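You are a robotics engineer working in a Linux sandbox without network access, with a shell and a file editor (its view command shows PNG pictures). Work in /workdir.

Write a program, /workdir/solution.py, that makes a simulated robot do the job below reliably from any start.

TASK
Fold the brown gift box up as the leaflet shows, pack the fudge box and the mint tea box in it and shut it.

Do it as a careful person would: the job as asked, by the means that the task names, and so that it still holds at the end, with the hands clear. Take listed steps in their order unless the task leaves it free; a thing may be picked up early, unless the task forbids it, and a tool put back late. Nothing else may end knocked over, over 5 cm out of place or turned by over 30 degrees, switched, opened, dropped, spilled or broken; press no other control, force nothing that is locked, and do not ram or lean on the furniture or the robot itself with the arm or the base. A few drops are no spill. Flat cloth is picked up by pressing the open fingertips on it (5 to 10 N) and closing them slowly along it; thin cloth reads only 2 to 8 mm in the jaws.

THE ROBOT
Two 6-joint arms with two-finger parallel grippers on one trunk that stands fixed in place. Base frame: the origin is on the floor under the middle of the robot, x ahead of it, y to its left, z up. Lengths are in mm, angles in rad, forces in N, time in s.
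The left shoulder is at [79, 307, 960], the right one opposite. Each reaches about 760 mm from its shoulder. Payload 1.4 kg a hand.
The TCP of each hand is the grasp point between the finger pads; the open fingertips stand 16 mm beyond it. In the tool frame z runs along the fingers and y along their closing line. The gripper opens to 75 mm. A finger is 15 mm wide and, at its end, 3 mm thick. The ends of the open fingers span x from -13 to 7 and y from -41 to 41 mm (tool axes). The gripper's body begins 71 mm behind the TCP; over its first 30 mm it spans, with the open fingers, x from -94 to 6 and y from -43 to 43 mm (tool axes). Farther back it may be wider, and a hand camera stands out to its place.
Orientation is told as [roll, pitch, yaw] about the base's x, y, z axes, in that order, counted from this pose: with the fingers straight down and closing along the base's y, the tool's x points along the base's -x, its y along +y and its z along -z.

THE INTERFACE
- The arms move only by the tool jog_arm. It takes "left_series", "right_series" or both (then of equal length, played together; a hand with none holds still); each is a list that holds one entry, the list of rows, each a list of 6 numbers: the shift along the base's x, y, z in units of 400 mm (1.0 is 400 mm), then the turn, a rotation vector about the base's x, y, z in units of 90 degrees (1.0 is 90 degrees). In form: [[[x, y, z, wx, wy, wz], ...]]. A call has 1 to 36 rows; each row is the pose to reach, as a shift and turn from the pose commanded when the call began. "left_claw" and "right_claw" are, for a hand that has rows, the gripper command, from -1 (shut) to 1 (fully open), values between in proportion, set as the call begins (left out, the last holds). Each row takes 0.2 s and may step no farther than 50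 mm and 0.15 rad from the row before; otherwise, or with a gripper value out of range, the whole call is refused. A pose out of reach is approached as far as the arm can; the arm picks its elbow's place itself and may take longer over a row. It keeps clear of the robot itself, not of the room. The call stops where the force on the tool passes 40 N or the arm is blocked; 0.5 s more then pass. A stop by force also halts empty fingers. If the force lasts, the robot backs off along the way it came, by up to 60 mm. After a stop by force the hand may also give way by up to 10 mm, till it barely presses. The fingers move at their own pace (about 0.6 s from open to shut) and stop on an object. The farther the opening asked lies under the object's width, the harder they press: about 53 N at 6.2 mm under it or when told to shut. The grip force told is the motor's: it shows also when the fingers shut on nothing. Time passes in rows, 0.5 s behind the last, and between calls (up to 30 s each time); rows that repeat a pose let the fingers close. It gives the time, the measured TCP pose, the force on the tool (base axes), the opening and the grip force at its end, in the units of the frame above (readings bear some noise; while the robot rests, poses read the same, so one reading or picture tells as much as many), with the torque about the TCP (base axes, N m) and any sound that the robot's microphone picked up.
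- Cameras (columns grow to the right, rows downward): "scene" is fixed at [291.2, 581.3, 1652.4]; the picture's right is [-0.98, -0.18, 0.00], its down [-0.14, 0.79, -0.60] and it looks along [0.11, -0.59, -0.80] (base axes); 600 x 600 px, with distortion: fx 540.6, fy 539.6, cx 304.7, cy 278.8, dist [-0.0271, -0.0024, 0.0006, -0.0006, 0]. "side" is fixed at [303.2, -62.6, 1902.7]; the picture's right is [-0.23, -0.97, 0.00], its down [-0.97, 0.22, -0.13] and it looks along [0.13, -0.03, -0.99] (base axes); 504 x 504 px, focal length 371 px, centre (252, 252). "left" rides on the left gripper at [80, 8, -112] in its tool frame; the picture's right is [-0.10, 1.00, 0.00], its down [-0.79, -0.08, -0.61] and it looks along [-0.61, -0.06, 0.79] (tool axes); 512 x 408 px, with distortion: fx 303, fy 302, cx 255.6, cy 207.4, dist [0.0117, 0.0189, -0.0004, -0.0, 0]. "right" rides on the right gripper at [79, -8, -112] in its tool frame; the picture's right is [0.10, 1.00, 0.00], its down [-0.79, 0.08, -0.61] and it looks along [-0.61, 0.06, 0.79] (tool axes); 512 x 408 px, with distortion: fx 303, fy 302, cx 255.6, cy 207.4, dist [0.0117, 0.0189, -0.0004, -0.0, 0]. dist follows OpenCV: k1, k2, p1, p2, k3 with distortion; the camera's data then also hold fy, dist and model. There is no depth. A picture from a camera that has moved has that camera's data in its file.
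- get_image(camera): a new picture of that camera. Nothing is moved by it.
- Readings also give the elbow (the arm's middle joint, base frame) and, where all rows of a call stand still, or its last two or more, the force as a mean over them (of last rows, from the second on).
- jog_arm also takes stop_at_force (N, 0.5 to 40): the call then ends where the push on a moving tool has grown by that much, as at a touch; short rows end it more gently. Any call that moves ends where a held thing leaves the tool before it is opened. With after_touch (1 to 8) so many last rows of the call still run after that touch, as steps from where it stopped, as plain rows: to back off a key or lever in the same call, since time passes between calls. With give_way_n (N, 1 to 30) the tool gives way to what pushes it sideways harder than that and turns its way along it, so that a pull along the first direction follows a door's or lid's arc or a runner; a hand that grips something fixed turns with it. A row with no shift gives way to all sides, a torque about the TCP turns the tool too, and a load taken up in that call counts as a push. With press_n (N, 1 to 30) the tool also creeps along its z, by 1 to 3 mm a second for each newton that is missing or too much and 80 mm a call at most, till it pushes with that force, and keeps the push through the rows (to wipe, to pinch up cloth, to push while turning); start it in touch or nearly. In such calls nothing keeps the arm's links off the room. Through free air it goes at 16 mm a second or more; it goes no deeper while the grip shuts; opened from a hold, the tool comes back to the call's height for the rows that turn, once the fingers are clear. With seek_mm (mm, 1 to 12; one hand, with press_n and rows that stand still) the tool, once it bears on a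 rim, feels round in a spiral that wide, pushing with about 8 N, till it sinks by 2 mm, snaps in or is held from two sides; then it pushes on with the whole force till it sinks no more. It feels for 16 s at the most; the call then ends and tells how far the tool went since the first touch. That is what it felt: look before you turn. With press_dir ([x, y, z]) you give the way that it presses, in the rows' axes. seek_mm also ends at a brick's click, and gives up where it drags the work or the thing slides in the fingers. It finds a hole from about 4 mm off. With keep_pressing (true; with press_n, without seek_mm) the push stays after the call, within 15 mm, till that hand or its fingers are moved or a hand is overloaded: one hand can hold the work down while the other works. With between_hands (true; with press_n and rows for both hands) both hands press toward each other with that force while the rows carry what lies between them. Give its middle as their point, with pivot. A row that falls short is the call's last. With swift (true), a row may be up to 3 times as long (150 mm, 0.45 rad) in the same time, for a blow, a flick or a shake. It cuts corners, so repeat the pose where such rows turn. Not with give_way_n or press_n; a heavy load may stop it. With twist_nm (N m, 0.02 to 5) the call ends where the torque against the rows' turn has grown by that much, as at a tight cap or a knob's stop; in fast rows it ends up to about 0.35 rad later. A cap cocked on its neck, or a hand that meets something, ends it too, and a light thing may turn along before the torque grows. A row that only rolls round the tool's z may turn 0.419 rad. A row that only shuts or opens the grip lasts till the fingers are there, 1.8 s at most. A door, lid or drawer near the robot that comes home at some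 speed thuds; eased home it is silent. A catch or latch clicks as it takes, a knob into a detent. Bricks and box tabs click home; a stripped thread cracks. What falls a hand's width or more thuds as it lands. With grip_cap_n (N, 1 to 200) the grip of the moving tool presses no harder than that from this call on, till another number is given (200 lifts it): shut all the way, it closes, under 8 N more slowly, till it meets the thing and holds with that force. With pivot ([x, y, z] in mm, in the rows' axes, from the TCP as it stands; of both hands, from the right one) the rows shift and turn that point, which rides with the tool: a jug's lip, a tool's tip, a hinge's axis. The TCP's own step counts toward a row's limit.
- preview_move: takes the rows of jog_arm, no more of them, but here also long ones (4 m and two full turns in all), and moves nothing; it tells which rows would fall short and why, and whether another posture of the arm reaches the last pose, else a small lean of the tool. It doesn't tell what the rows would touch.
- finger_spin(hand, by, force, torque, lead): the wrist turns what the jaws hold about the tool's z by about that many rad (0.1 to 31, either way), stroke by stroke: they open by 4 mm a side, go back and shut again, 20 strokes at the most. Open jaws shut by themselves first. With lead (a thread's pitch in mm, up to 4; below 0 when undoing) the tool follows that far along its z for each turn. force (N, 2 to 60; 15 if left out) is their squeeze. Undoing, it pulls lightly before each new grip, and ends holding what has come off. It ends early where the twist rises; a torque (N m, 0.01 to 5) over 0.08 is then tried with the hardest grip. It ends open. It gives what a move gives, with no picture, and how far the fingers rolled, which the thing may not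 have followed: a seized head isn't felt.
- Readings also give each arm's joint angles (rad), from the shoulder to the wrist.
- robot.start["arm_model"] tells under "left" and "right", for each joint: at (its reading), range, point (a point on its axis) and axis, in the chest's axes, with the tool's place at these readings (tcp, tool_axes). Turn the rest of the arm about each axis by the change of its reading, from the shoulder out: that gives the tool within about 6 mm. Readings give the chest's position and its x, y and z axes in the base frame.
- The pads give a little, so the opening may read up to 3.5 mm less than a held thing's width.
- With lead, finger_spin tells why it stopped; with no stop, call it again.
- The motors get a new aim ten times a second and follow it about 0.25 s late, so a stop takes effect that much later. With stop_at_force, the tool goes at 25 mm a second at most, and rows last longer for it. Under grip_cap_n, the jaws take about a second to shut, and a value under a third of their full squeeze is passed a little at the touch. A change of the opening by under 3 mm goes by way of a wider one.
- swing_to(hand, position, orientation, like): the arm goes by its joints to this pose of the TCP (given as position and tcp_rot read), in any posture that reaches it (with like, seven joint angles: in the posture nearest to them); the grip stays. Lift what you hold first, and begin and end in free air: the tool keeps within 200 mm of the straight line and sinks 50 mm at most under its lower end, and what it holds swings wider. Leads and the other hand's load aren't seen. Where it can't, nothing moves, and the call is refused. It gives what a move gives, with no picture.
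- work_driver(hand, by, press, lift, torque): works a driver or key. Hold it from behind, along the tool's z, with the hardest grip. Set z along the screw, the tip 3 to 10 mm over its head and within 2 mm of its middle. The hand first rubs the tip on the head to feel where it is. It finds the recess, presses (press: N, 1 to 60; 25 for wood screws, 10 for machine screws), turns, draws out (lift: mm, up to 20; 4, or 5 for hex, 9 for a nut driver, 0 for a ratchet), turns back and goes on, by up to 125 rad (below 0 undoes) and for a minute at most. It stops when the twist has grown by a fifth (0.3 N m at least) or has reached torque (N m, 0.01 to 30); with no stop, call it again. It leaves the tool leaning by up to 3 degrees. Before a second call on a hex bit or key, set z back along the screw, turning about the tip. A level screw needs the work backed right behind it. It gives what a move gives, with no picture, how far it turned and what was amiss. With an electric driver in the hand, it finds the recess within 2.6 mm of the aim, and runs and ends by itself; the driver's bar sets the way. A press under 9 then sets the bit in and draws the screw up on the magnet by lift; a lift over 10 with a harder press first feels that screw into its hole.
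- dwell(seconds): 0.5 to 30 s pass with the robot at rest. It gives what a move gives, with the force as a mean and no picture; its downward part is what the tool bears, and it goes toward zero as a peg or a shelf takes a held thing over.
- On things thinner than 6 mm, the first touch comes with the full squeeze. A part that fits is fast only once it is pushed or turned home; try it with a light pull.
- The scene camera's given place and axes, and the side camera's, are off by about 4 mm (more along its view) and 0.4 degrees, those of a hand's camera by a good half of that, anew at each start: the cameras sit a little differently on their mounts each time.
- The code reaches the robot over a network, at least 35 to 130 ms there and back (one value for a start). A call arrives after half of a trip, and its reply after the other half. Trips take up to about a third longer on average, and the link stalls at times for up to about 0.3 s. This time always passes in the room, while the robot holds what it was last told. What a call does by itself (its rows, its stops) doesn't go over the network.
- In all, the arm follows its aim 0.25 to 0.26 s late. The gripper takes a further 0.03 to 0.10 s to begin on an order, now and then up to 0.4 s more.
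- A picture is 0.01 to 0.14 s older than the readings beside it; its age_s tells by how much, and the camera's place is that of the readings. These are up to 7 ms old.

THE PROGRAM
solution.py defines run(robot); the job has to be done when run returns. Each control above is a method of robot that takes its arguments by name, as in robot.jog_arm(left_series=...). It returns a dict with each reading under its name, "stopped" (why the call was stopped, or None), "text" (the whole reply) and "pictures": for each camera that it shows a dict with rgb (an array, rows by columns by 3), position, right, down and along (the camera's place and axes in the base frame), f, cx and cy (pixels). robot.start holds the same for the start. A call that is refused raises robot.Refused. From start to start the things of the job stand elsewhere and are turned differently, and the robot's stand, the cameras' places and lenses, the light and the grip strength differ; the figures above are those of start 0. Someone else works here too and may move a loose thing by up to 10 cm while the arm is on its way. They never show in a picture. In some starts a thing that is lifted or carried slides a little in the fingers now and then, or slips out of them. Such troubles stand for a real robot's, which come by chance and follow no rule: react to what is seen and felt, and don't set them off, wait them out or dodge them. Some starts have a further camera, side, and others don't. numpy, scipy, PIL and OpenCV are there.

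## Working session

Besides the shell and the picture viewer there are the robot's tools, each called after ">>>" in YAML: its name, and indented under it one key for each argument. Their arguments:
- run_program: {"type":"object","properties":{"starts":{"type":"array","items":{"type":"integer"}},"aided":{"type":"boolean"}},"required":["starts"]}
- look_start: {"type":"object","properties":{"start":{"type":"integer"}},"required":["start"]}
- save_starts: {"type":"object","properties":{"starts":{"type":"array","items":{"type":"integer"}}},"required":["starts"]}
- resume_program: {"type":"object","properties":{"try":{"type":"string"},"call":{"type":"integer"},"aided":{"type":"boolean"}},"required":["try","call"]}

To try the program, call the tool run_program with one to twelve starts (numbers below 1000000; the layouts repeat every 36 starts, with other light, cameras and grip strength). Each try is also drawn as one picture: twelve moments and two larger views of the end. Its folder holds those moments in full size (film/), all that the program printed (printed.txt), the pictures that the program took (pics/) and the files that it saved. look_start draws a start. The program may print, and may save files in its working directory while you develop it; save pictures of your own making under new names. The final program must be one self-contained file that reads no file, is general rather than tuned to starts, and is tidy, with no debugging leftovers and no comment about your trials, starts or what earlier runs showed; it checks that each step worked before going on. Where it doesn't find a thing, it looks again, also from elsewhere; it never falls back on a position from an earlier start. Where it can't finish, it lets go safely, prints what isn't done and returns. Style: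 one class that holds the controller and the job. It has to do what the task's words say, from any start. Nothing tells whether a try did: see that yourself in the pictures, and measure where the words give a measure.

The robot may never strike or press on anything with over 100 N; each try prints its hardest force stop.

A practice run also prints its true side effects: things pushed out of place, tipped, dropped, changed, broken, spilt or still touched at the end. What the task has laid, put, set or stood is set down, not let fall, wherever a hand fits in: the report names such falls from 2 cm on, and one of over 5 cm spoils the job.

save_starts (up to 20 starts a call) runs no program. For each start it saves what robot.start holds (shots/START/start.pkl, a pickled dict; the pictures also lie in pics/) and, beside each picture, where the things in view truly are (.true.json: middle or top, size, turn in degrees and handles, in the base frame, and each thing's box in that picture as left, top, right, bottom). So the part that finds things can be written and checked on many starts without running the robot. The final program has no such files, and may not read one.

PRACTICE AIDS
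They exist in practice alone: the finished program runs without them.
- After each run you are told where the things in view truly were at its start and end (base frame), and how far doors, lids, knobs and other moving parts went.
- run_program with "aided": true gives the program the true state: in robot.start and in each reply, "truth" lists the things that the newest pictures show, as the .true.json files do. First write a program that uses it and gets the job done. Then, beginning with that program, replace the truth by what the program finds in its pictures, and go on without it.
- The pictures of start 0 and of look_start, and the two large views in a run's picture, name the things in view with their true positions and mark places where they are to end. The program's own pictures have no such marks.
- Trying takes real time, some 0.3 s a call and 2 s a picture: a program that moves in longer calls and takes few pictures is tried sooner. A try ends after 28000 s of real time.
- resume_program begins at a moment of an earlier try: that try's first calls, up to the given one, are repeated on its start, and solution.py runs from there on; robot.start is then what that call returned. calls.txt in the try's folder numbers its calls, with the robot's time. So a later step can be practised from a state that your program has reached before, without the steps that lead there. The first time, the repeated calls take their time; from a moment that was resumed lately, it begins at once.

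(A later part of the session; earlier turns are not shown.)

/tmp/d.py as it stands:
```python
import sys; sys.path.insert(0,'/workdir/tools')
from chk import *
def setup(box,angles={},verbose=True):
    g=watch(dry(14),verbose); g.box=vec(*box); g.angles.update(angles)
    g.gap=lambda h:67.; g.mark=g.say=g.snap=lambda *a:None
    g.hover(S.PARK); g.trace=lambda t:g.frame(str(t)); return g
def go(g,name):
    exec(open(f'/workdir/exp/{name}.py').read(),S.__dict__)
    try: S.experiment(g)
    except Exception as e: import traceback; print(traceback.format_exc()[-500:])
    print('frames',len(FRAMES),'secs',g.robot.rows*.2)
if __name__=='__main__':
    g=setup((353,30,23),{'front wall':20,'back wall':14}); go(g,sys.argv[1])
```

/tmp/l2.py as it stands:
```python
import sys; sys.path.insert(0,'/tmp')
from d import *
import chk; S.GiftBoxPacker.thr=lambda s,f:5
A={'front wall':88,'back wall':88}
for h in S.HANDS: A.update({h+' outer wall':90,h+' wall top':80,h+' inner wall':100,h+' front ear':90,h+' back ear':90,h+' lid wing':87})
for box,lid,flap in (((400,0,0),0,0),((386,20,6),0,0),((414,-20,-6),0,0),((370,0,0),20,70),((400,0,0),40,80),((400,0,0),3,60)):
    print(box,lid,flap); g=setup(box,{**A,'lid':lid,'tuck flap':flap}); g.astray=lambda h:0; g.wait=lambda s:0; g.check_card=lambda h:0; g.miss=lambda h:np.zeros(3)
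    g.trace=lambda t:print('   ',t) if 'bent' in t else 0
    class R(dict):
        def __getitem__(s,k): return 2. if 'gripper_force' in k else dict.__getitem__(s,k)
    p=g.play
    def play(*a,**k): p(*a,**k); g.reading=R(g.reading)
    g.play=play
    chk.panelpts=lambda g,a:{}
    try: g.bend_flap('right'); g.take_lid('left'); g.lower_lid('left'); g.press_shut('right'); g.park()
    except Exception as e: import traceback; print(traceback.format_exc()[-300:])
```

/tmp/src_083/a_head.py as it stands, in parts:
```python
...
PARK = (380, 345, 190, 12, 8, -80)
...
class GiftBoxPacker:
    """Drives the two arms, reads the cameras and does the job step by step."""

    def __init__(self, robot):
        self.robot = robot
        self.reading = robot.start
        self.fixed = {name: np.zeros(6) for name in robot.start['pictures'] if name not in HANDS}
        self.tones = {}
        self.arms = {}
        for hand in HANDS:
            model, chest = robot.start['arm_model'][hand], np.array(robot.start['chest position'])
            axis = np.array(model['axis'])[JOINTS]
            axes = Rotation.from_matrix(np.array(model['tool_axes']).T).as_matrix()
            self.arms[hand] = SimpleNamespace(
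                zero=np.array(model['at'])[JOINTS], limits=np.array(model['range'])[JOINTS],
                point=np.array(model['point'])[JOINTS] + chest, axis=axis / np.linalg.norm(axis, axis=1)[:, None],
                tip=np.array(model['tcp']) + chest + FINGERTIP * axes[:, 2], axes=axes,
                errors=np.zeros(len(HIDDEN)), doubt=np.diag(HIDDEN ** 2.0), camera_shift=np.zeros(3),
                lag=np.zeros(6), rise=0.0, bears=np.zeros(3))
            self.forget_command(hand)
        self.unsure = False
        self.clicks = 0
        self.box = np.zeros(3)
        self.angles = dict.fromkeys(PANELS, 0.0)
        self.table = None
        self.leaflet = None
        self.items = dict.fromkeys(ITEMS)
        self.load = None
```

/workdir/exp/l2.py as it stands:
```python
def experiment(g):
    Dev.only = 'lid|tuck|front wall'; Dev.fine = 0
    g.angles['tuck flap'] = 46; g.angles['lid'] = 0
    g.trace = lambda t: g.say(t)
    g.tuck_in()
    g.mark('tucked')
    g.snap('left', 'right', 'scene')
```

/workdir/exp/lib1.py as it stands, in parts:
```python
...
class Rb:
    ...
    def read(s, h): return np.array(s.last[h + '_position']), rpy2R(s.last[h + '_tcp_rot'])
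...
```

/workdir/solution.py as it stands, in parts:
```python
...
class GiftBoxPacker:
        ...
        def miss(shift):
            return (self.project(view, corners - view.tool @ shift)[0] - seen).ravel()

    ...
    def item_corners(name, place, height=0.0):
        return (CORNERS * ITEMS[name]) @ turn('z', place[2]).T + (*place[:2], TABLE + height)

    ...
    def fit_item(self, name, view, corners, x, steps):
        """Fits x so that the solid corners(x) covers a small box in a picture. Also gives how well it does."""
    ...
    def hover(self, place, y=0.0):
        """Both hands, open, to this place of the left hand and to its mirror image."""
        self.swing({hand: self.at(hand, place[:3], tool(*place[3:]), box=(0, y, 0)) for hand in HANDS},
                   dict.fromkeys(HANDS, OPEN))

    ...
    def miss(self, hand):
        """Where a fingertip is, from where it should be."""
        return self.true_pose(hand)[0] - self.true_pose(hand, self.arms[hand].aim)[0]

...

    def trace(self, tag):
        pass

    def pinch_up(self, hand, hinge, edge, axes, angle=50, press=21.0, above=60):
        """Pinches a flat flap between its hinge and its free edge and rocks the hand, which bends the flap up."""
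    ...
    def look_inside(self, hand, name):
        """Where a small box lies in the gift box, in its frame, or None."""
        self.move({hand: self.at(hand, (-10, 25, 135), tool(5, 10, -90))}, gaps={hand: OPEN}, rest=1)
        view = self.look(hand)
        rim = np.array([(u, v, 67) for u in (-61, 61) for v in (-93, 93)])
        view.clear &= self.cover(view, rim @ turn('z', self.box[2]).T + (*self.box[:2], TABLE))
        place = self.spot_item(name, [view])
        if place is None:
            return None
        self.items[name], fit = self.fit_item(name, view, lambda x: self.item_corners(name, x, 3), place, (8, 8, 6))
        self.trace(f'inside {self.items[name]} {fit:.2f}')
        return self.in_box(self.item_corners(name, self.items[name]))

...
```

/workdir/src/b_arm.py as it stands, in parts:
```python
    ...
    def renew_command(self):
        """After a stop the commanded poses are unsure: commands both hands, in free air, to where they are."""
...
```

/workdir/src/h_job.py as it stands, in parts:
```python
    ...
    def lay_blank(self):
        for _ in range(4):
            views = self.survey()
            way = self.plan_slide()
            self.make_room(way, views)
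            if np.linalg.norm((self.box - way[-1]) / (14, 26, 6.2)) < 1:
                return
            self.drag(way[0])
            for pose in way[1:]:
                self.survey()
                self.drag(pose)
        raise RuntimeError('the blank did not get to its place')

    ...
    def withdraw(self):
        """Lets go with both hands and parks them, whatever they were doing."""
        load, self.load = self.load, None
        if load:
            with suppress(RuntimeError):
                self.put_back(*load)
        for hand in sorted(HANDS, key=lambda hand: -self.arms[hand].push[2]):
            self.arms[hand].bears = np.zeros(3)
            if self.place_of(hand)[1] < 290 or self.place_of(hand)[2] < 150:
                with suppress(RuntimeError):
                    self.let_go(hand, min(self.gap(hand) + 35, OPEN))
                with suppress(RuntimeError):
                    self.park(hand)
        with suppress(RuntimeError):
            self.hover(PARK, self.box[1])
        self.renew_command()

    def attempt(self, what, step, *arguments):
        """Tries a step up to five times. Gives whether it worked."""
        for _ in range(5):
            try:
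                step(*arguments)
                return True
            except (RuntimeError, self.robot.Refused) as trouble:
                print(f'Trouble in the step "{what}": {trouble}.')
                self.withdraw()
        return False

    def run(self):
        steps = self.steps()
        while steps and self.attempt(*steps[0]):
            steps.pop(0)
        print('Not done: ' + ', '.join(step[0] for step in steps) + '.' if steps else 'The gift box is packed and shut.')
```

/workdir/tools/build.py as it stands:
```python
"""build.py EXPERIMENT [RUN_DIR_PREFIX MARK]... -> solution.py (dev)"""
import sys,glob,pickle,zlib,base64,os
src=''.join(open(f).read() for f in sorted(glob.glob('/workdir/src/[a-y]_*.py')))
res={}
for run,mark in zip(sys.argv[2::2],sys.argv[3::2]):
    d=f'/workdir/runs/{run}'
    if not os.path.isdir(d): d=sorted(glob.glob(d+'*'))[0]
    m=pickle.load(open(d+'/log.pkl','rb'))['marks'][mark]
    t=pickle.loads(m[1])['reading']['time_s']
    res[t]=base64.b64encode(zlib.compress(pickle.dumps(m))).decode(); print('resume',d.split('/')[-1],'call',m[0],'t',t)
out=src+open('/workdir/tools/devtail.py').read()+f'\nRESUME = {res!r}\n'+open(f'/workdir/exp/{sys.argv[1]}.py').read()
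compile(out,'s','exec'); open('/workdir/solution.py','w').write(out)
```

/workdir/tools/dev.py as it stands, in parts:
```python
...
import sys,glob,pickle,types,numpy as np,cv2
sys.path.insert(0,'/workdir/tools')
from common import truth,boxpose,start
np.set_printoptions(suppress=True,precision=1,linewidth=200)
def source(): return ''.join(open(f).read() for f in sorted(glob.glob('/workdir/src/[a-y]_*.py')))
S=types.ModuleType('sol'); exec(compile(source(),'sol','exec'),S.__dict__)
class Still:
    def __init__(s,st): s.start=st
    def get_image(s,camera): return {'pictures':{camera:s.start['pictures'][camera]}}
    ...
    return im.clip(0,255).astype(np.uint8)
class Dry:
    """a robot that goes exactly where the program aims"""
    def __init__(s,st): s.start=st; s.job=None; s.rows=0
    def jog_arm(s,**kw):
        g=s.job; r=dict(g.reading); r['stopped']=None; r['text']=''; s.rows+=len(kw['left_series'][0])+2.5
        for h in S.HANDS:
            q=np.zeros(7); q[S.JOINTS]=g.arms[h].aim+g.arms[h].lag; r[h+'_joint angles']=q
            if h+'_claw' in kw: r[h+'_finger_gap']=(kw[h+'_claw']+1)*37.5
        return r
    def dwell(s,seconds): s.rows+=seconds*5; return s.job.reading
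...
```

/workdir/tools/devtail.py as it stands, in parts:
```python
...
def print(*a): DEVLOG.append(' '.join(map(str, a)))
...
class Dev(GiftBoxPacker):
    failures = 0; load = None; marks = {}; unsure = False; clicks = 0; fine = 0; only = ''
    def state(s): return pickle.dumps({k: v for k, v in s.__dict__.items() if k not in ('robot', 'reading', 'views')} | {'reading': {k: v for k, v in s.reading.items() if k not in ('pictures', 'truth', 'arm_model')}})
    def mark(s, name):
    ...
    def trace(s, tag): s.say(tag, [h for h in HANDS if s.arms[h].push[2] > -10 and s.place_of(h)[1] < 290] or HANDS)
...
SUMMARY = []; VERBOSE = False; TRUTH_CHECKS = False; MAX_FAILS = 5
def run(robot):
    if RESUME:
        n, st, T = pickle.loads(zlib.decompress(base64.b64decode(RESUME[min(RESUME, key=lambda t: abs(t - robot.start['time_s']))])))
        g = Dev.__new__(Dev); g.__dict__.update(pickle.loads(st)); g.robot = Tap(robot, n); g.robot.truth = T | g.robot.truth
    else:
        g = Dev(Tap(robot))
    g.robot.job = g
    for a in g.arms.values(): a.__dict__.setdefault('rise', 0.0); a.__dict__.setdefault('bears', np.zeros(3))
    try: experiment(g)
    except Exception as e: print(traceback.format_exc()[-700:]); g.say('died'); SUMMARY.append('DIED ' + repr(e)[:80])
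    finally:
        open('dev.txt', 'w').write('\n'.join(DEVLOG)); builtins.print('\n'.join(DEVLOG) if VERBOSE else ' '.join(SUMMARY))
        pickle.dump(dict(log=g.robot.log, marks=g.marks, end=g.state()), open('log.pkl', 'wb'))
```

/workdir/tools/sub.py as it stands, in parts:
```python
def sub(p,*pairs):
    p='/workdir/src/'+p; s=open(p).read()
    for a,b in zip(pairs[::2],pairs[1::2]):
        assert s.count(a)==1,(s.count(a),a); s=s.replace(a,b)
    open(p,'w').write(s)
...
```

```bash
cd /workdir; python3 - <<'E'
import sys; sys.path.insert(0,'/workdir/tools')
from sub import *
sub('h_job.py',"""            if np.linalg.norm((self.box - way[-1]) / (14, 26, 6.2)) < 1:
""","""            miss = self.box - way[-1]
            too_near = miss[0] + 1.8 * miss[2] < -15  # the right hand must fit between the trunk and the front wall
            if (np.abs(miss) < (12, 20, 5)).all() and not too_near:
""","except (RuntimeError, self.robot.Refused) as trouble:","except self.troubles as trouble:",
"""        with suppress(RuntimeError):
            self.hover(PARK, self.box[1])
        self.renew_command()
""","""        with suppress(*self.troubles):
            self.hover(PARK, self.box[1])
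        with suppress(*self.troubles):
            self.renew_command()
""")
s=open('src/h_job.py').read().replace('suppress(RuntimeError)','suppress(*self.troubles)'); open('src/h_job.py','w').write(s)
sub('b_arm.py' if 'self.robot = robot' in open('src/b_arm.py').read() else 'a_head.py',"""        self.robot = robot
""","""        self.robot = robot
        self.troubles = RuntimeError, ValueError, IndexError, cv2.error, robot.Refused
""")
E
sed -i "s/if k not in ('robot', 'reading', 'views')}/if k not in ('robot', 'reading', 'views', 'troubles')}/; s/^    g.robot.job = g$/    g.robot.job = g; g.troubles = RuntimeError, ValueError, IndexError, cv2.error, robot.Refused/" tools/devtail.py
grep -n "class Dry\|class Still" tools/dev.py; sed -i 's/^class Dry:$/class Dry:\n    Refused=KeyError/; s/^class Still:$/class Still:\n    Refused=KeyError/' tools/dev.py; sed -n 8,12p tools/dev.py
cat > tools/final.py <<'E'
"""final.py -> the clean solution.py"""
import glob,re,ast
src=''.join(open(f).read() for f in sorted(glob.glob('/workdir/src/[a-y]_*.py')))
src=src.replace("    def trace(self, tag):\n        pass\n\n","")
src=re.sub(r"^ +self\.trace\(.*\)\n","",src,flags=re.M)
src=src.replace("self.items[name], fit = self.fit_item(name, view, lambda x: self.item_corners(name, x, 3)","self.items[name], _ = self.fit_item(name, view, lambda x: self.item_corners(name, x, 3)")
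src=re.sub(r"([^\n])\n(    # -{20})",r"\1\n\n\2",src)
src+="\n\ndef run(robot):\n    GiftBoxPacker(robot).run()\n"
assert 'trace' not in src
tree=ast.parse(src); open('/workdir/solution.py','w').write(src)
words=re.findall(r'\w+',src)
for node in ast.walk(tree):
    if isinstance(node,ast.FunctionDef):
        if words.count(node.name)==1 and node.name!='__init__': print('unused function',node.name)
        names=[n for n in ast.walk(node) if isinstance(n,ast.Name)]
        loads={n.id for n in names if isinstance(n.ctx,ast.Load)}
        for x in {n.id for n in names if isinstance(n.ctx,ast.Store)}|{a.arg for a in node.args.args}:
            if x not in loads and x not in('_','self'): print('unused name',node.name,x)
for node in tree.body:
    if isinstance(node,ast.Assign):
        for n in ast.walk(node.targets[0]):
            if isinstance(n,ast.Name) and words.count(n.id)==1: print('unused constant',n.id)
print(src.count('\n'),'lines, longest',max(map(len,src.split('\n'))),', over 125:',sum(len(l)>125 for l in src.split('\n')))
E
python3 tools/final.py
```

```text
8:class Still:
19:class Dry:
class Still:
    Refused=KeyError
    def __init__(s,st): s.start=st
    def get_image(s,camera): return {'pictures':{camera:s.start['pictures'][camera]}}
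def sheet(ims,cols,w=None,path='/workdir/v/a.png'):
1679 lines, longest 134 , over 125: 11
```

```bash
cd /workdir; python3 tools/build.py all; cp -r src /tmp/src_084; python3 /tmp/l2.py 2>&1 | head -5
```

```text
(400, 0, 0) 0 0
call 1 hover<setup : joint 7 r4
    flap bent
(386, 20, 6) 0 0
call 1 hover<setup : joint 7 r4
```

>>> run_program:
  starts: [44,57,61,62,65,66,67,69,70,71]
  aided: true

```text
start 44: the program ran to its end; ended at 802 s after 503 calls; force stops 0; side effects: none; picture: runs/084_start44/film.png
truly, at the start (base frame, mm): brown gift box middle [397.0, 16.0, 741.0], turned -81.0 degrees; fudge box middle [410.0, 416.0, 750.0], turned 5.0 degrees; brown gift box inside top [401.0, 17.0, 743.0], turned -81.0 degrees; mint tea box middle [451.0, -320.0, 750.0], turned 7.0 degrees; brown gift box left front ear middle [283.0, 129.0, 741.0], turned to -0.0 degrees (shut 90.0, open 0.0); brown gift box left wall top middle [371.0, 186.0, 741.0], turned to 0.0 degrees (shut 90.0, open 0.0); brown gift box left outer wall middle [377.0, 151.0, 741.0], turned to 0.0 degrees (shut 90.0, open 0.0); brown gift box left inner wall middle [366.0, 221.0, 741.0], turned to 0.0 degrees (shut 90.0, open 0.0); brown gift box right front ear middle [322.0, -125.0, 741.0], turned to -0.0 degrees (shut 90.0, open 0.0); brown gift box front wall middle [302.0, 2.0, 741.0], turned to 0.0 degrees (shut 90.0, open 0.0); brown gift box right outer wall middle [417.0, -118.0, 741.0], turned to 0.0 degrees (shut 90.0, open 0.0); brown gift box left back ear middle [472.0, 158.0, 741.0], turned to 0.0 degrees (shut 90.0, open 0.0); brown gift box right wall top middle [423.0, -154.0, 741.0], turned to 0.0 degrees (shut 90.0, open 0.0); brown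 gift box right inner wall middle [428.0, -189.0, 741.0], turned to 0.0 degrees (shut 90.0, open 0.0); brown gift box back wall middle [492.0, 31.0, 741.0], turned to -0.0 degrees (shut 90.0, open 0.0); brown gift box right back ear middle [510.0, -97.0, 741.0], turned to 0.0 degrees (shut 90.0, open 0.0)
truly, at the end (base frame, mm): brown gift box middle [397.0, 1.0, 741.0], turned -93.0 degrees; brown gift box right wall top middle [392.0, -99.0, 807.0], turned to 78.7 degrees (shut 90.0, open 0.0); brown gift box left wall top middle [402.0, 101.0, 807.0], turned to 78.9 degrees (shut 90.0, open 0.0); brown gift box left front ear middle [365.0, 103.0, 775.0], turned to 89.6 degrees (shut 90.0, open 0.0); brown gift box left outer wall middle [403.0, 105.0, 774.0], turned to 89.7 degrees (shut 90.0, open 0.0); brown gift box right outer wall middle [392.0, -102.0, 774.0], turned to 89.7 degrees (shut 90.0, open 0.0); brown gift box right front ear middle [355.0, -97.0, 775.0], turned to 89.6 degrees (shut 90.0, open 0.0); brown gift box right inner wall middle [393.0, -95.0, 776.0], turned to 100.6 degrees (shut 90.0, open 0.0); brown gift box lid middle [398.0, 1.0, 804.0], turned to 90.9 degrees (shut 90.0, open 0.0); brown gift box front wall middle [331.0, 5.0, 774.0], turned to 86.1 degrees (shut 90.0, open 0.0); brown gift box tuck flap middle [336.0, 4.0, 773.0], turned to 88.6 degrees (shut 90.0, open 0.0); box leaflet middle [743.0, -294.0, 873.0], turned -92.0 degrees; brown gift box back wall middle [461.0, -2.0, 774.0], turned to 91.2 degrees (shut 90.0, open 0.0)
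truly, parts that move: brown gift box left front ear turns from 90 (shut) to 0 (open) degrees: -0 at the start, -22.7 to 160.1 on the way, 89.6 at the end; brown gift box left wall top turns from 90 (shut) to 0 (open) degrees: 0 at the start, -1.2 to 80.6 on the way, 78.9 at the end; brown gift box left outer wall turns from 90 (shut) to 0 (open) degrees: 0 at the start, -0.5 to 90.5 on the way, 89.7 at the end; brown gift box left inner wall turns from 90 (shut) to 0 (open) degrees: 0 at the start, 0 to 131.5 on the way, 99.9 at the end; brown gift box right front ear turns from 90 (shut) to 0 (open) degrees: -0 at the start, -22.7 to 159.6 on the way, 89.6 at the end; brown gift box front wall turns from 90 (shut) to 0 (open) degrees: 0 at the start, 0 to 144.7 on the way, 86.1 at the end; brown gift box right outer wall turns from 90 (shut) to 0 (open) degrees: 0 at the start, -0.2 to 90.8 on the way, 89.7 at the end; brown gift box left back ear turns from 90 (shut) to 0 (open) degrees: 0 at the start, -17 to 149.9 on the way, 89.6 at the end
DONE

start 57: the program ran to its end; ended at 867 s after 555 calls; force stops 0; side effects: none; picture: runs/084_start57/film.png
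truly, at the start (base frame, mm): brown gift box middle [328.0, 11.0, 741.0], turned -106.0 degrees; fudge box middle [410.0, 326.0, 750.0], turned 150.0 degrees; brown gift box inside top [332.0, 10.0, 743.0], turned -106.0 degrees; mint tea box middle [344.0, -316.0, 750.0], turned -92.0 degrees; brown gift box right outer wall middle [290.0, -120.0, 741.0], turned to 0.0 degrees (shut 90.0, open 0.0); brown gift box right wall top middle [280.0, -154.0, 741.0], turned to 0.0 degrees (shut 90.0, open 0.0); brown gift box right back ear middle [384.0, -139.0, 741.0], turned to 0.0 degrees (shut 90.0, open 0.0); brown gift box right inner wall middle [270.0, -188.0, 741.0], turned to 0.0 degrees (shut 90.0, open 0.0); brown gift box right front ear middle [201.0, -86.0, 741.0], turned to -0.0 degrees (shut 90.0, open 0.0); brown gift box front wall middle [236.0, 38.0, 741.0], turned to 0.0 degrees (shut 90.0, open 0.0); brown gift box left front ear middle [272.0, 161.0, 741.0], turned to -0.0 degrees (shut 90.0, open 0.0); brown gift box back wall middle [421.0, -16.0, 741.0], turned to -0.0 degrees (shut 90.0, open 0.0); brown gift box left outer wall middle [366.0, 141.0, 741.0], turned to 0.0 degrees (shut 90.0, open 0.0); brown gift box right lid wing middle [481.0, -155.0, 741.0], turned to 0.0 degrees (shut 90.0, open 0.0); brown gift box left wall top middle [376.0, 176.0, 741.0], turned to 0.0 degrees (shut 90.0, open 0.0); brown gift box left inner wall middle [386.0, 210.0, 741.0], turned to 0.0 degrees (shut 90.0, open 0.0)
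truly, at the end (base frame, mm): brown gift box middle [403.0, 2.0, 741.0], turned -94.0 degrees; brown gift box left wall top middle [410.0, 102.0, 807.0], turned to 79.1 degrees (shut 90.0, open 0.0); brown gift box right wall top middle [397.0, -98.0, 807.0], turned to 78.6 degrees (shut 90.0, open 0.0); brown gift box left front ear middle [372.0, 105.0, 775.0], turned to 89.6 degrees (shut 90.0, open 0.0); brown gift box left outer wall middle [410.0, 105.0, 774.0], turned to 89.7 degrees (shut 90.0, open 0.0); box leaflet middle [651.0, -406.0, 873.0], turned -95.0 degrees; brown gift box right outer wall middle [396.0, -101.0, 774.0], turned to 89.7 degrees (shut 90.0, open 0.0); brown gift box right front ear middle [359.0, -95.0, 775.0], turned to 89.6 degrees (shut 90.0, open 0.0); brown gift box left inner wall middle [410.0, 98.0, 776.0], turned to 100.2 degrees (shut 90.0, open 0.0); brown gift box right inner wall middle [397.0, -94.0, 776.0], turned to 100.7 degrees (shut 90.0, open 0.0); brown gift box right lid wing middle [397.0, -90.0, 780.0], turned to 89.1 degrees (shut 90.0, open 0.0); brown gift box lid middle [403.0, 2.0, 804.0], turned to 90.9 degrees (shut 90.0, open 0.0); brown gift box front wall middle [337.0, 7.0, 774.0], turned to 85.9 degrees (shut 90.0, open 0.0); brown gift box tuck flap middle [342.0, 6.0, 773.0], turned to 88.6 degrees (shut 90.0, open 0.0); brown gift box back wall middle [466.0, -2.0, 774.0], turned to 91.2 degrees (shut 90.0, open 0.0)
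truly, parts that move: brown gift box right outer wall turns from 90 (shut) to 0 (open) degrees: 0 at the start, -0.3 to 90.9 on the way, 89.7 at the end; brown gift box right wall top turns from 90 (shut) to 0 (open) degrees: 0 at the start, -1.1 to 80.8 on the way, 78.6 at the end; brown gift box right back ear turns from 90 (shut) to 0 (open) degrees: 0 at the start, -20 to 146 on the way, 89.6 at the end; brown gift box right inner wall turns from 90 (shut) to 0 (open) degrees: 0 at the start, 0 to 136.1 on the way, 100.7 at the end; brown gift box right front ear turns from 90 (shut) to 0 (open) degrees: -0 at the start, -23.6 to 159.2 on the way, 89.6 at the end; brown gift box front wall turns from 90 (shut) to 0 (open) degrees: 0 at the start, 0 to 145 on the way, 85.9 at the end; brown gift box left front ear turns from 90 (shut) to 0 (open) degrees: -0 at the start, -23.6 to 160.3 on the way, 89.6 at the end; brown gift box back wall turns from 90 (shut) to 0 (open) degrees: -0 at the start, -0.1 to 144.8 on the way, 91.2 at the end
[15 #467 hold_lid<turn_wing: the left arm cannot reach [ 485.   85. 1018.]] [15 #485 hold_lid<turn_wing: the left arm cannot reach [ 481.   84. 1018.]] DONE

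start 61: the program ran to its end; ended at 805 s after 503 calls; force stops 0; side effects: none; picture: runs/084_start61/film.png
truly, at the start (base frame, mm): brown gift box middle [457.0, -91.0, 741.0], turned -42.0 degrees; fudge box middle [382.0, 287.0, 750.0], turned 175.0 degrees; brown gift box inside top [460.0, -88.0, 743.0], turned -42.0 degrees; mint tea box middle [501.0, -371.0, 750.0], turned 71.0 degrees; brown gift box left inner wall middle [303.0, 46.0, 741.0], turned to 0.0 degrees (shut 90.0, open 0.0); brown gift box left wall top middle [329.0, 23.0, 741.0], turned to 0.0 degrees (shut 90.0, open 0.0); brown gift box left outer wall middle [356.0, -1.0, 741.0], turned to 0.0 degrees (shut 90.0, open 0.0); brown gift box left front ear middle [298.0, -77.0, 741.0], turned to -0.0 degrees (shut 90.0, open 0.0); brown gift box left back ear middle [425.0, 65.0, 741.0], turned to 0.0 degrees (shut 90.0, open 0.0); brown gift box left lid wing middle [499.0, 130.0, 741.0], turned to 0.0 degrees (shut 90.0, open 0.0); brown gift box front wall middle [393.0, -163.0, 741.0], turned to 0.0 degrees (shut 90.0, open 0.0); brown gift box back wall middle [522.0, -19.0, 741.0], turned to -0.0 degrees (shut 90.0, open 0.0); brown gift box lid middle [585.0, 52.0, 741.0], turned to 0.0 degrees (shut 90.0, open 0.0); brown gift box right front ear middle [490.0, -248.0, 741.0], turned to -0.0 degrees (shut 90.0, open 0.0); brown gift box right outer wall middle [559.0, -182.0, 741.0], turned to 0.0 degrees (shut 90.0, open 0.0)
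truly, at the end (base frame, mm): brown gift box middle [389.0, 6.0, 741.0], turned -92.0 degrees; brown gift box left wall top middle [392.0, 106.0, 807.0], turned to 82.6 degrees (shut 90.0, open 0.0); brown gift box right wall top middle [385.0, -94.0, 807.0], turned to 79.0 degrees (shut 90.0, open 0.0); brown gift box left outer wall middle [393.0, 109.0, 774.0], turned to 89.6 degrees (shut 90.0, open 0.0); brown gift box right outer wall middle [385.0, -98.0, 774.0], turned to 89.7 degrees (shut 90.0, open 0.0); brown gift box right inner wall middle [385.0, -91.0, 776.0], turned to 100.3 degrees (shut 90.0, open 0.0); brown gift box lid middle [389.0, 6.0, 804.0], turned to 90.9 degrees (shut 90.0, open 0.0); brown gift box front wall middle [324.0, 8.0, 774.0], turned to 89.1 degrees (shut 90.0, open 0.0); brown gift box back wall middle [452.0, 3.0, 774.0], turned to 91.2 degrees (shut 90.0, open 0.0); box leaflet middle [817.0, -389.0, 873.0], turned -90.0 degrees
truly, parts that move: brown gift box left inner wall turns from 90 (shut) to 0 (open) degrees: 0 at the start, 0 to 132.3 on the way, 96.3 at the end; brown gift box left wall top turns from 90 (shut) to 0 (open) degrees: 0 at the start, -1.3 to 84.2 on the way, 82.6 at the end; brown gift box left outer wall turns from 90 (shut) to 0 (open) degrees: 0 at the start, -0.1 to 90.5 on the way, 89.6 at the end; brown gift box left front ear turns from 90 (shut) to 0 (open) degrees: -0 at the start, -23.2 to 155.8 on the way, 89.6 at the end; brown gift box left back ear turns from 90 (shut) to 0 (open) degrees: 0 at the start, -16.4 to 150.7 on the way, 89.5 at the end; brown gift box left lid wing turns from 90 (shut) to 0 (open) degrees: 0 at the start, -8.1 to 148.7 on the way, 89.1 at the end; brown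 gift box front wall turns from 90 (shut) to 0 (open) degrees: 0 at the start, 0 to 144.8 on the way, 89.1 at the end; brown gift box back wall turns from 90 (shut) to 0 (open) degrees: -0 at the start, -0.1 to 144.7 on the way, 91.2 at the end
DONE

start 62: the program ran to its end; ended at 798 s after 502 calls; force stops 0; side effects: none; picture: runs/084_start62/film.png
truly, at the start (base frame, mm): brown gift box middle [439.0, 61.0, 741.0], turned -69.0 degrees; fudge box middle [523.0, 422.0, 750.0], turned 145.0 degrees; brown gift box inside top [443.0, 62.0, 743.0], turned -69.0 degrees; mint tea box middle [523.0, -371.0, 750.0], turned 75.0 degrees; brown gift box left outer wall middle [389.0, 187.0, 741.0], turned to 0.0 degrees (shut 90.0, open 0.0); brown gift box left wall top middle [376.0, 221.0, 741.0], turned to 0.0 degrees (shut 90.0, open 0.0); brown gift box left front ear middle [303.0, 146.0, 741.0], turned to -0.0 degrees (shut 90.0, open 0.0); brown gift box left inner wall middle [363.0, 254.0, 741.0], turned to 0.0 degrees (shut 90.0, open 0.0); brown gift box left back ear middle [481.0, 215.0, 741.0], turned to 0.0 degrees (shut 90.0, open 0.0); brown gift box front wall middle [349.0, 26.0, 741.0], turned to 0.0 degrees (shut 90.0, open 0.0); brown gift box back wall middle [529.0, 96.0, 741.0], turned to -0.0 degrees (shut 90.0, open 0.0); brown gift box left lid wing middle [576.0, 239.0, 741.0], turned to 0.0 degrees (shut 90.0, open 0.0); brown gift box lid middle [617.0, 131.0, 741.0], turned to -0.0 degrees (shut 90.0, open 0.0); brown gift box right front ear middle [397.0, -94.0, 741.0], turned to -0.0 degrees (shut 90.0, open 0.0); brown gift box right outer wall middle [489.0, -66.0, 741.0], turned to 0.0 degrees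 (shut 90.0, open 0.0); brown gift box right back ear middle [575.0, -24.0, 741.0], turned to 0.0 degrees (shut 90.0, open 0.0)
truly, at the end (base frame, mm): brown gift box right wall top middle [403.0, -106.0, 807.0], turned to 78.9 degrees (shut 90.0, open 0.0); brown gift box left wall top middle [406.0, 94.0, 807.0], turned to 80.8 degrees (shut 90.0, open 0.0); brown gift box right outer wall middle [403.0, -109.0, 774.0], turned to 89.7 degrees (shut 90.0, open 0.0); brown gift box right inner wall middle [403.0, -102.0, 776.0], turned to 100.3 degrees (shut 90.0, open 0.0); brown gift box right lid wing middle [403.0, -98.0, 780.0], turned to 89.1 degrees (shut 90.0, open 0.0); brown gift box left outer wall middle [406.0, 98.0, 774.0], turned to 89.6 degrees (shut 90.0, open 0.0); brown gift box left inner wall middle [406.0, 91.0, 776.0], turned to 98.5 degrees (shut 90.0, open 0.0); brown gift box lid middle [405.0, -6.0, 804.0], turned to 90.9 degrees (shut 90.0, open 0.0); box leaflet middle [745.0, -370.0, 873.0], turned -88.0 degrees; brown gift box front wall middle [339.0, -5.0, 774.0], turned to 88.1 degrees (shut 90.0, open 0.0); brown gift box tuck flap middle [343.0, -5.0, 773.0], turned to 88.6 degrees (shut 90.0, open 0.0); brown gift box back wall middle [468.0, -7.0, 774.0], turned to 91.2 degrees (shut 90.0, open 0.0)
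truly, parts that move: brown gift box left outer wall turns from 90 (shut) to 0 (open) degrees: 0 at the start, -0.1 to 90.5 on the way, 89.6 at the end; brown gift box left wall top turns from 90 (shut) to 0 (open) degrees: 0 at the start, -1.2 to 82.7 on the way, 80.8 at the end; brown gift box left front ear turns from 90 (shut) to 0 (open) degrees: -0 at the start, -23.7 to 162.6 on the way, 89.6 at the end; brown gift box left inner wall turns from 90 (shut) to 0 (open) degrees: 0 at the start, 0 to 129.9 on the way, 98.5 at the end; brown gift box left back ear turns from 90 (shut) to 0 (open) degrees: 0 at the start, -16 to 140.4 on the way, 89.6 at the end; brown gift box front wall turns from 90 (shut) to 0 (open) degrees: 0 at the start, 0 to 145 on the way, 88.1 at the end; brown gift box back wall turns from 90 (shut) to 0 (open) degrees: -0 at the start, -0.1 to 144.7 on the way, 91.2 at the end; brown gift box left lid wing turns from 90 (shut) to 0 (open) degrees: 0 at the start, 0 to 151.6 on the way, 89.1 at the end
DONE

start 65: the program ran to its end; ended at 588 s after 367 calls; force stops 0; side effects: none; picture: runs/084_start65/film.png
truly, at the start (base frame, mm): brown gift box middle [352.0, -81.0, 741.0], turned -57.0 degrees; fudge box middle [542.0, 251.0, 750.0], turned -148.0 degrees; brown gift box inside top [355.0, -78.0, 743.0], turned -57.0 degrees; mint tea box middle [304.0, -405.0, 750.0], turned 85.0 degrees; brown gift box left back ear middle [361.0, 79.0, 741.0], turned to 0.0 degrees (shut 90.0, open 0.0); brown gift box right front ear middle [343.0, -240.0, 741.0], turned to -0.0 degrees (shut 90.0, open 0.0); brown gift box left wall top middle [258.0, 63.0, 741.0], turned to 0.0 degrees (shut 90.0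, open 0.0); brown gift box left outer wall middle [277.0, 33.0, 741.0], turned to 0.0 degrees (shut 90.0, open 0.0); brown gift box right outer wall middle [427.0, -194.0, 741.0], turned to 0.0 degrees (shut 90.0, open 0.0); brown gift box left inner wall middle [238.0, 93.0, 741.0], turned to 0.0 degrees (shut 90.0, open 0.0); brown gift box front wall middle [272.0, -133.0, 741.0], turned to 0.0 degrees (shut 90.0, open 0.0); brown gift box right wall top middle [447.0, -224.0, 741.0], turned to 0.0 degrees (shut 90.0, open 0.0); brown gift box left lid wing middle [449.0, 122.0, 741.0], turned to 0.0 degrees (shut 90.0, open 0.0); brown gift box right inner wall middle [466.0, -254.0, 741.0], turned to 0.0 degrees (shut 90.0, open 0.0); brown gift box back wall middle [433.0, -27.0, 741.0], turned to -0.0 degrees (shut 90.0, open 0.0); brown gift box right back ear middle [502.0, -136.0, 741.0], turned to 0.0 degrees (shut 90.0, open 0.0)
truly, at the end (base frame, mm): brown gift box middle [419.0, 1.0, 741.0], turned -88.0 degrees; fudge box middle [509.0, 422.0, 750.0], turned -180.0 degrees; brown gift box inside top [423.0, 2.0, 743.0], turned -88.0 degrees; mint tea box middle [304.0, -405.0, 750.0], turned 85.0 degrees; brown gift box left inner wall middle [413.0, 207.0, 752.0], turned to 19.9 degrees (shut 90.0, open 0.0); brown gift box right inner wall middle [425.0, -204.0, 752.0], turned to 19.1 degrees (shut 90.0, open 0.0); brown gift box left wall top middle [414.0, 173.0, 742.0], turned to -1.0 degrees (shut 90.0, open 0.0); brown gift box right wall top middle [424.0, -170.0, 742.0], turned to 0.5 degrees (shut 90.0, open 0.0); brown gift box left outer wall middle [415.0, 137.0, 742.0], turned to 0.1 degrees (shut 90.0, open 0.0); brown gift box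 right outer wall middle [423.0, -135.0, 742.0], turned to 0.1 degrees (shut 90.0, open 0.0); brown gift box left front ear middle [379.0, 98.0, 775.0], turned to 95.0 degrees (shut 90.0, open 0.0); brown gift box left lid wing middle [557.0, 122.0, 844.0], turned to -0.8 degrees (shut 90.0, open 0.0); brown gift box left back ear middle [476.0, 107.0, 784.0], turned to 82.7 degrees (shut 90.0, open 0.0); brown gift box right front ear middle [384.0, -97.0, 775.0], turned to 95.1 degrees (shut 90.0, open 0.0); brown gift box right back ear middle [507.0, -125.0, 765.0], turned to -4.8 degrees (shut 90.0, open 0.0); brown gift box right lid wing middle [563.0, -111.0, 844.0], turned to 0.0 degrees (shut 90.0, open 0.0)
truly, parts that move: brown gift box left back ear turns from 90 (shut) to 0 (open) degrees: 0 at the start, -15.7 to 142.5 on the way, 82.7 at the end; brown gift box right front ear turns from 90 (shut) to 0 (open) degrees: -0 at the start, -26.2 to 162.1 on the way, 95.1 at the end; brown gift box left wall top turns from 90 (shut) to 0 (open) degrees: 0 at the start, -1.2 to 1.1 on the way, -1 at the end; brown gift box left outer wall turns from 90 (shut) to 0 (open) degrees: 0 at the start, -0.1 to 3.9 on the way, 0.1 at the end; brown gift box right outer wall turns from 90 (shut) to 0 (open) degrees: 0 at the start, -0.2 to 0.1 on the way, 0.1 at the end; brown gift box left inner wall turns from 90 (shut) to 0 (open) degrees: 0 at the start, 0 to 48.5 on the way, 19.9 at the end; brown gift box front wall turns from 90 (shut) to 0 (open) degrees: 0 at the start, 0 to 145.9 on the way, 86 at the end; brown gift box right wall top turns from 90 (shut) to 0 (open) degrees: 0 at the start, -0.1 to 2.5 on the way, 0.5 at the end
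[7 #275 confirm<fold_ears: not folded: right back ear] [7 #298 confirm<fold_ears: not folded: right back ear] [7 #321 confirm<fold_ears: not folded: right back ear] [7 #344 confirm<fold_ears: not folded: right back ear] [7 #367 confirm<fold_ears: not folded: right back ear] DIED SystemError('enough')

start 66: the program ran to its end; ended at 902 s after 567 calls; force stops 1, the hardest at 40 N; side effects: none; picture: runs/084_start66/film.png
truly, at the start (base frame, mm): brown gift box middle [356.0, -26.0, 741.0], turned -47.0 degrees; fudge box middle [542.0, 283.0, 750.0], turned -53.0 degrees; brown gift box inside top [359.0, -23.0, 743.0], turned -47.0 degrees; mint tea box middle [316.0, -291.0, 750.0], turned 172.0 degrees; brown gift box front wall middle [285.0, -91.0, 741.0], turned to 0.0 degrees (shut 90.0, open 0.0); brown gift box right front ear middle [373.0, -185.0, 741.0], turned to -0.0 degrees (shut 90.0, open 0.0); brown gift box right outer wall middle [448.0, -126.0, 741.0], turned to 0.0 degrees (shut 90.0, open 0.0); brown gift box right wall top middle [473.0, -152.0, 741.0], turned to 0.0 degrees (shut 90.0, open 0.0); brown gift box left front ear middle [199.0, 5.0, 741.0], turned to -0.0 degrees (shut 90.0, open 0.0); brown gift box right inner wall middle [496.0, -178.0, 741.0], turned to 0.0 degrees (shut 90.0, open 0.0); brown gift box left outer wall middle [264.0, 74.0, 741.0], turned to 0.0 degrees (shut 90.0, open 0.0); brown gift box back wall middle [427.0, 40.0, 741.0], turned to -0.0 degrees (shut 90.0, open 0.0); brown gift box right back ear middle [513.0, -56.0, 741.0], turned to 0.0 degrees (shut 90.0, open 0.0); brown gift box left wall top middle [240.0, 101.0, 741.0], turned to 0.0 degrees (shut 90.0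, open 0.0); brown gift box left lid wing middle [419.0, 190.0, 741.0], turned to 0.0 degrees (shut 90.0, open 0.0); brown gift box left back ear middle [339.0, 133.0, 741.0], turned to 0.0 degrees (shut 90.0, open 0.0)
truly, at the end (base frame, mm): brown gift box middle [398.0, 3.0, 741.0], turned -94.0 degrees; brown gift box right wall top middle [391.0, -97.0, 807.0], turned to 78.6 degrees (shut 90.0, open 0.0); brown gift box left wall top middle [405.0, 103.0, 807.0], turned to 79.6 degrees (shut 90.0, open 0.0); brown gift box right outer wall middle [391.0, -100.0, 774.0], turned to 89.7 degrees (shut 90.0, open 0.0); brown gift box right inner wall middle [392.0, -93.0, 776.0], turned to 100.6 degrees (shut 90.0, open 0.0); brown gift box right front ear middle [355.0, -95.0, 774.0], turned to 89.6 degrees (shut 90.0, open 0.0); brown gift box left outer wall middle [405.0, 106.0, 774.0], turned to 89.7 degrees (shut 90.0, open 0.0); box leaflet middle [722.0, -382.0, 873.0], turned -96.0 degrees; brown gift box lid middle [398.0, 3.0, 804.0], turned to 90.9 degrees (shut 90.0, open 0.0); brown gift box back wall middle [461.0, -1.0, 774.0], turned to 91.2 degrees (shut 90.0, open 0.0); brown gift box front wall middle [333.0, 7.0, 774.0], turned to 87.3 degrees (shut 90.0, open 0.0); brown gift box tuck flap middle [337.0, 7.0, 773.0], turned to 88.6 degrees (shut 90.0, open 0.0)
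truly, parts that move: brown gift box front wall turns from 90 (shut) to 0 (open) degrees: 0 at the start, 0 to 145.1 on the way, 87.3 at the end; brown gift box right front ear turns from 90 (shut) to 0 (open) degrees: -0 at the start, -23.9 to 161.8 on the way, 89.6 at the end; brown gift box right outer wall turns from 90 (shut) to 0 (open) degrees: 0 at the start, -0.2 to 90.6 on the way, 89.7 at the end; brown gift box right wall top turns from 90 (shut) to 0 (open) degrees: 0 at the start, 0 to 80.7 on the way, 78.6 at the end; brown gift box left front ear turns from 90 (shut) to 0 (open) degrees: -0 at the start, -23.9 to 158 on the way, 89.6 at the end; brown gift box right inner wall turns from 90 (shut) to 0 (open) degrees: 0 at the start, 0 to 129.2 on the way, 100.6 at the end; brown gift box left outer wall turns from 90 (shut) to 0 (open) degrees: 0 at the start, -0.1 to 90.5 on the way, 89.7 at the end; brown gift box back wall turns from 90 (shut) to 0 (open) degrees: -0 at the start, -0.1 to 144.3 on the way, 91.2 at the end
[1 #68 check_grip<pick<store: the mint tea box is not in the hand] [15 #476 hold_lid<turn_wing: the left arm cannot reach [ 482.   93. 1017.]] [15 #494 let_go<turn_wing: the left arm cannot reach [ 482.   96. 1020.]] DONE

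start 67: the program ran to its end; ended at 853 s after 536 calls; force stops 0; side effects: none; picture: runs/084_start67/film.png
truly, at the start (base frame, mm): brown gift box middle [380.0, -23.0, 741.0], turned -36.0 degrees; fudge box middle [362.0, 352.0, 750.0], turned -160.0 degrees; brown gift box inside top [382.0, -20.0, 743.0], turned -36.0 degrees; mint tea box middle [338.0, -282.0, 750.0], turned -31.0 degrees; brown gift box left back ear middle [331.0, 129.0, 741.0], turned to 0.0 degrees (shut 90.0, open 0.0); brown gift box left outer wall middle [269.0, 56.0, 741.0], turned to 0.0 degrees (shut 90.0, open 0.0); brown gift box left wall top middle [240.0, 77.0, 741.0], turned to 0.0 degrees (shut 90.0, open 0.0); brown gift box left inner wall middle [211.0, 98.0, 741.0], turned to 0.0 degrees (shut 90.0, open 0.0); brown gift box left lid wing middle [397.0, 201.0, 741.0], turned to 0.0 degrees (shut 90.0, open 0.0); brown gift box back wall middle [436.0, 56.0, 741.0], turned to -0.0 degrees (shut 90.0, open 0.0); brown gift box left front ear middle [220.0, -25.0, 741.0], turned to -0.0 degrees (shut 90.0, open 0.0); brown gift box lid middle [491.0, 133.0, 741.0], turned to 0.0 degrees (shut 90.0, open 0.0); brown gift box front wall middle [324.0, -101.0, 741.0], turned to 0.0 degrees (shut 90.0, open 0.0); brown gift box tuck flap middle [544.0, 207.0, 741.0], turned to -0.0 degrees (shut 90.0, open 0.0); brown gift box right back ear middle [540.0, -20.0, 741.0], turned to 0.0 degrees (shut 90.0, open 0.0); brown gift box right lid wing middle [587.0, 66.0, 741.0], turned to 0.0 degrees (shut 90.0, open 0.0)
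truly, at the end (base frame, mm): brown gift box middle [391.0, 7.0, 741.0], turned -92.0 degrees; brown gift box left wall top middle [394.0, 108.0, 807.0], turned to 79.0 degrees (shut 90.0, open 0.0); brown gift box right wall top middle [388.0, -93.0, 807.0], turned to 81.4 degrees (shut 90.0, open 0.0); brown gift box left outer wall middle [394.0, 111.0, 774.0], turned to 89.7 degrees (shut 90.0, open 0.0); brown gift box left inner wall middle [394.0, 104.0, 776.0], turned to 100.3 degrees (shut 90.0, open 0.0); brown gift box right outer wall middle [388.0, -96.0, 774.0], turned to 89.6 degrees (shut 90.0, open 0.0); brown gift box right inner wall middle [388.0, -89.0, 776.0], turned to 97.9 degrees (shut 90.0, open 0.0); brown gift box right lid wing middle [389.0, -85.0, 780.0], turned to 89.8 degrees (shut 90.0, open 0.0); brown gift box lid middle [391.0, 7.0, 804.0], turned to 90.9 degrees (shut 90.0, open 0.0); brown gift box front wall middle [326.0, 9.0, 774.0], turned to 88.4 degrees (shut 90.0, open 0.0); brown gift box tuck flap middle [330.0, 9.0, 773.0], turned to 88.7 degrees (shut 90.0, open 0.0); brown gift box back wall middle [454.0, 6.0, 774.0], turned to 91.2 degrees (shut 90.0, open 0.0); box leaflet middle [747.0, -254.0, 873.0], turned -88.0 degrees
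truly, parts that move: brown gift box left back ear turns from 90 (shut) to 0 (open) degrees: 0 at the start, -15.6 to 146.1 on the way, 89.6 at the end; brown gift box left outer wall turns from 90 (shut) to 0 (open) degrees: 0 at the start, -0.1 to 90.5 on the way, 89.7 at the end; brown gift box left wall top turns from 90 (shut) to 0 (open) degrees: 0 at the start, -1.2 to 80.1 on the way, 79 at the end; brown gift box left inner wall turns from 90 (shut) to 0 (open) degrees: 0 at the start, -0.1 to 129.9 on the way, 100.3 at the end; brown gift box left lid wing turns from 90 (shut) to 0 (open) degrees: 0 at the start, -4.3 to 150.9 on the way, 89.1 at the end; brown gift box back wall turns from 90 (shut) to 0 (open) degrees: -0 at the start, -0.1 to 144.3 on the way, 91.2 at the end; brown gift box left front ear turns from 90 (shut) to 0 (open) degrees: -0 at the start, -26.4 to 159.9 on the way, 89.6 at the end; brown gift box lid turns from 90 (shut) to 0 (open) degrees: 0 at the start, -1.6 to 91 on the way, 90.9 at the end
DONE

start 69: the program ran to its end; ended at 807 s after 529 calls; force stops 1, the hardest at 40 N; side effects: none; picture: runs/084_start69/film.png
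truly, at the start (base frame, mm): brown gift box middle [278.0, 63.0, 741.0], turned -80.0 degrees; fudge box middle [557.0, 383.0, 750.0], turned -105.0 degrees; brown gift box inside top [282.0, 64.0, 743.0], turned -80.0 degrees; mint tea box middle [454.0, -134.0, 750.0], turned -167.0 degrees; brown gift box right inner wall middle [314.0, -141.0, 741.0], turned to 0.0 degrees (shut 90.0, open 0.0); brown gift box left inner wall middle [243.0, 267.0, 741.0], turned to 0.0 degrees (shut 90.0, open 0.0); brown gift box left wall top middle [249.0, 232.0, 741.0], turned to 0.0 degrees (shut 90.0, open 0.0); brown gift box right wall top middle [308.0, -106.0, 741.0], turned to 0.0 degrees (shut 90.0, open 0.0); brown gift box left outer wall middle [255.0, 197.0, 741.0], turned to 0.0 degrees (shut 90.0, open 0.0); brown gift box right outer wall middle [302.0, -71.0, 741.0], turned to 0.0 degrees (shut 90.0, open 0.0); brown gift box right front ear middle [207.0, -80.0, 741.0], turned to -0.0 degrees (shut 90.0, open 0.0); brown gift box left back ear middle [350.0, 206.0, 741.0], turned to 0.0 degrees (shut 90.0, open 0.0); brown gift box left front ear middle [162.0, 174.0, 741.0], turned to -0.0 degrees (shut 90.0, open 0.0); brown gift box right back ear middle [394.0, -47.0, 741.0], turned to 0.0 degrees (shut 90.0, open 0.0); brown gift box left lid wing middle [448.0, 211.0, 741.0], turned to 0.0 degrees (shut 90.0, open 0.0); box leaflet middle [708.0, -265.0, 873.0], turned -90.0 degrees
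truly, at the end (base frame, mm): brown gift box middle [397.0, 7.0, 741.0], turned -92.0 degrees; fudge box middle [406.0, 47.0, 753.0], turned 178.0 degrees; mint tea box middle [407.0, -36.0, 753.0], turned 178.0 degrees; brown gift box right lid wing middle [441.0, -88.0, 871.0], turned to 87.8 degrees (shut 90.0, open 0.0); brown gift box left lid wing middle [449.0, 97.0, 871.0], turned to 90.7 degrees (shut 90.0, open 0.0); brown gift box left wall top middle [402.0, 107.0, 807.0], turned to 79.7 degrees (shut 90.0, open 0.0); brown gift box right wall top middle [393.0, -93.0, 807.0], turned to 78.9 degrees (shut 90.0, open 0.0); brown gift box left outer wall middle [402.0, 111.0, 774.0], turned to 89.6 degrees (shut 90.0, open 0.0); brown gift box left front ear middle [367.0, 109.0, 773.0], turned to 89.6 degrees (shut 90.0, open 0.0); brown gift box right outer wall middle [393.0, -96.0, 774.0], turned to 89.7 degrees (shut 90.0, open 0.0); brown gift box left inner wall middle [401.0, 104.0, 776.0], turned to 99.6 degrees (shut 90.0, open 0.0); brown gift box right inner wall middle [393.0, -89.0, 776.0], turned to 100.4 degrees (shut 90.0, open 0.0); brown gift box right front ear middle [358.0, -91.0, 773.0], turned to 89.6 degrees (shut 90.0, open 0.0); box leaflet middle [708.0, -265.0, 873.0], turned -90.0 degrees; brown gift box tuck flap middle [474.0, 4.0, 960.0], turned to 0.1 degrees (shut 90.0, open 0.0); brown gift box lid middle [469.0, 4.0, 869.0], turned to 0.9 degrees (shut 90.0, open 0.0)
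truly, parts that move: brown gift box right inner wall turns from 90 (shut) to 0 (open) degrees: 0 at the start, 0 to 130.6 on the way, 100.4 at the end; brown gift box left inner wall turns from 90 (shut) to 0 (open) degrees: 0 at the start, 0 to 136.1 on the way, 99.6 at the end; brown gift box left wall top turns from 90 (shut) to 0 (open) degrees: 0 at the start, 0 to 80.9 on the way, 79.7 at the end; brown gift box right wall top turns from 90 (shut) to 0 (open) degrees: 0 at the start, -1.2 to 80.2 on the way, 78.9 at the end; brown gift box left outer wall turns from 90 (shut) to 0 (open) degrees: 0 at the start, -0.2 to 90.5 on the way, 89.6 at the end; brown gift box right outer wall turns from 90 (shut) to 0 (open) degrees: 0 at the start, -0.1 to 90.8 on the way, 89.7 at the end; brown gift box right front ear turns from 90 (shut) to 0 (open) degrees: -0 at the start, -22.6 to 158.7 on the way, 89.6 at the end; brown gift box left back ear turns from 90 (shut) to 0 (open) degrees: 0 at the start, -16.1 to 154.7 on the way, 89.6 at the end
[2 #131 fold_front_wall<stand_front_wall: the front wall lies too flat to get under it] [15 #508 let_go<turn_wing: the left arm cannot reach [ 480.   96. 1020.]] [15 #517 hold_lid<turn_wing: the left arm cannot reach [ 479.   92. 1017.]] [15 #523 hold_lid<turn_wing: the left arm cannot reach [ 479.   92. 1017.]] [15 #529 hold_lid<turn_wing: the left arm cannot reach [ 478.   93. 1017.]] DIED SystemError('enough')

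start 70: the program ran to its end; ended at 833 s after 526 calls; force stops 0; side effects: none; picture: runs/084_start70/film.png
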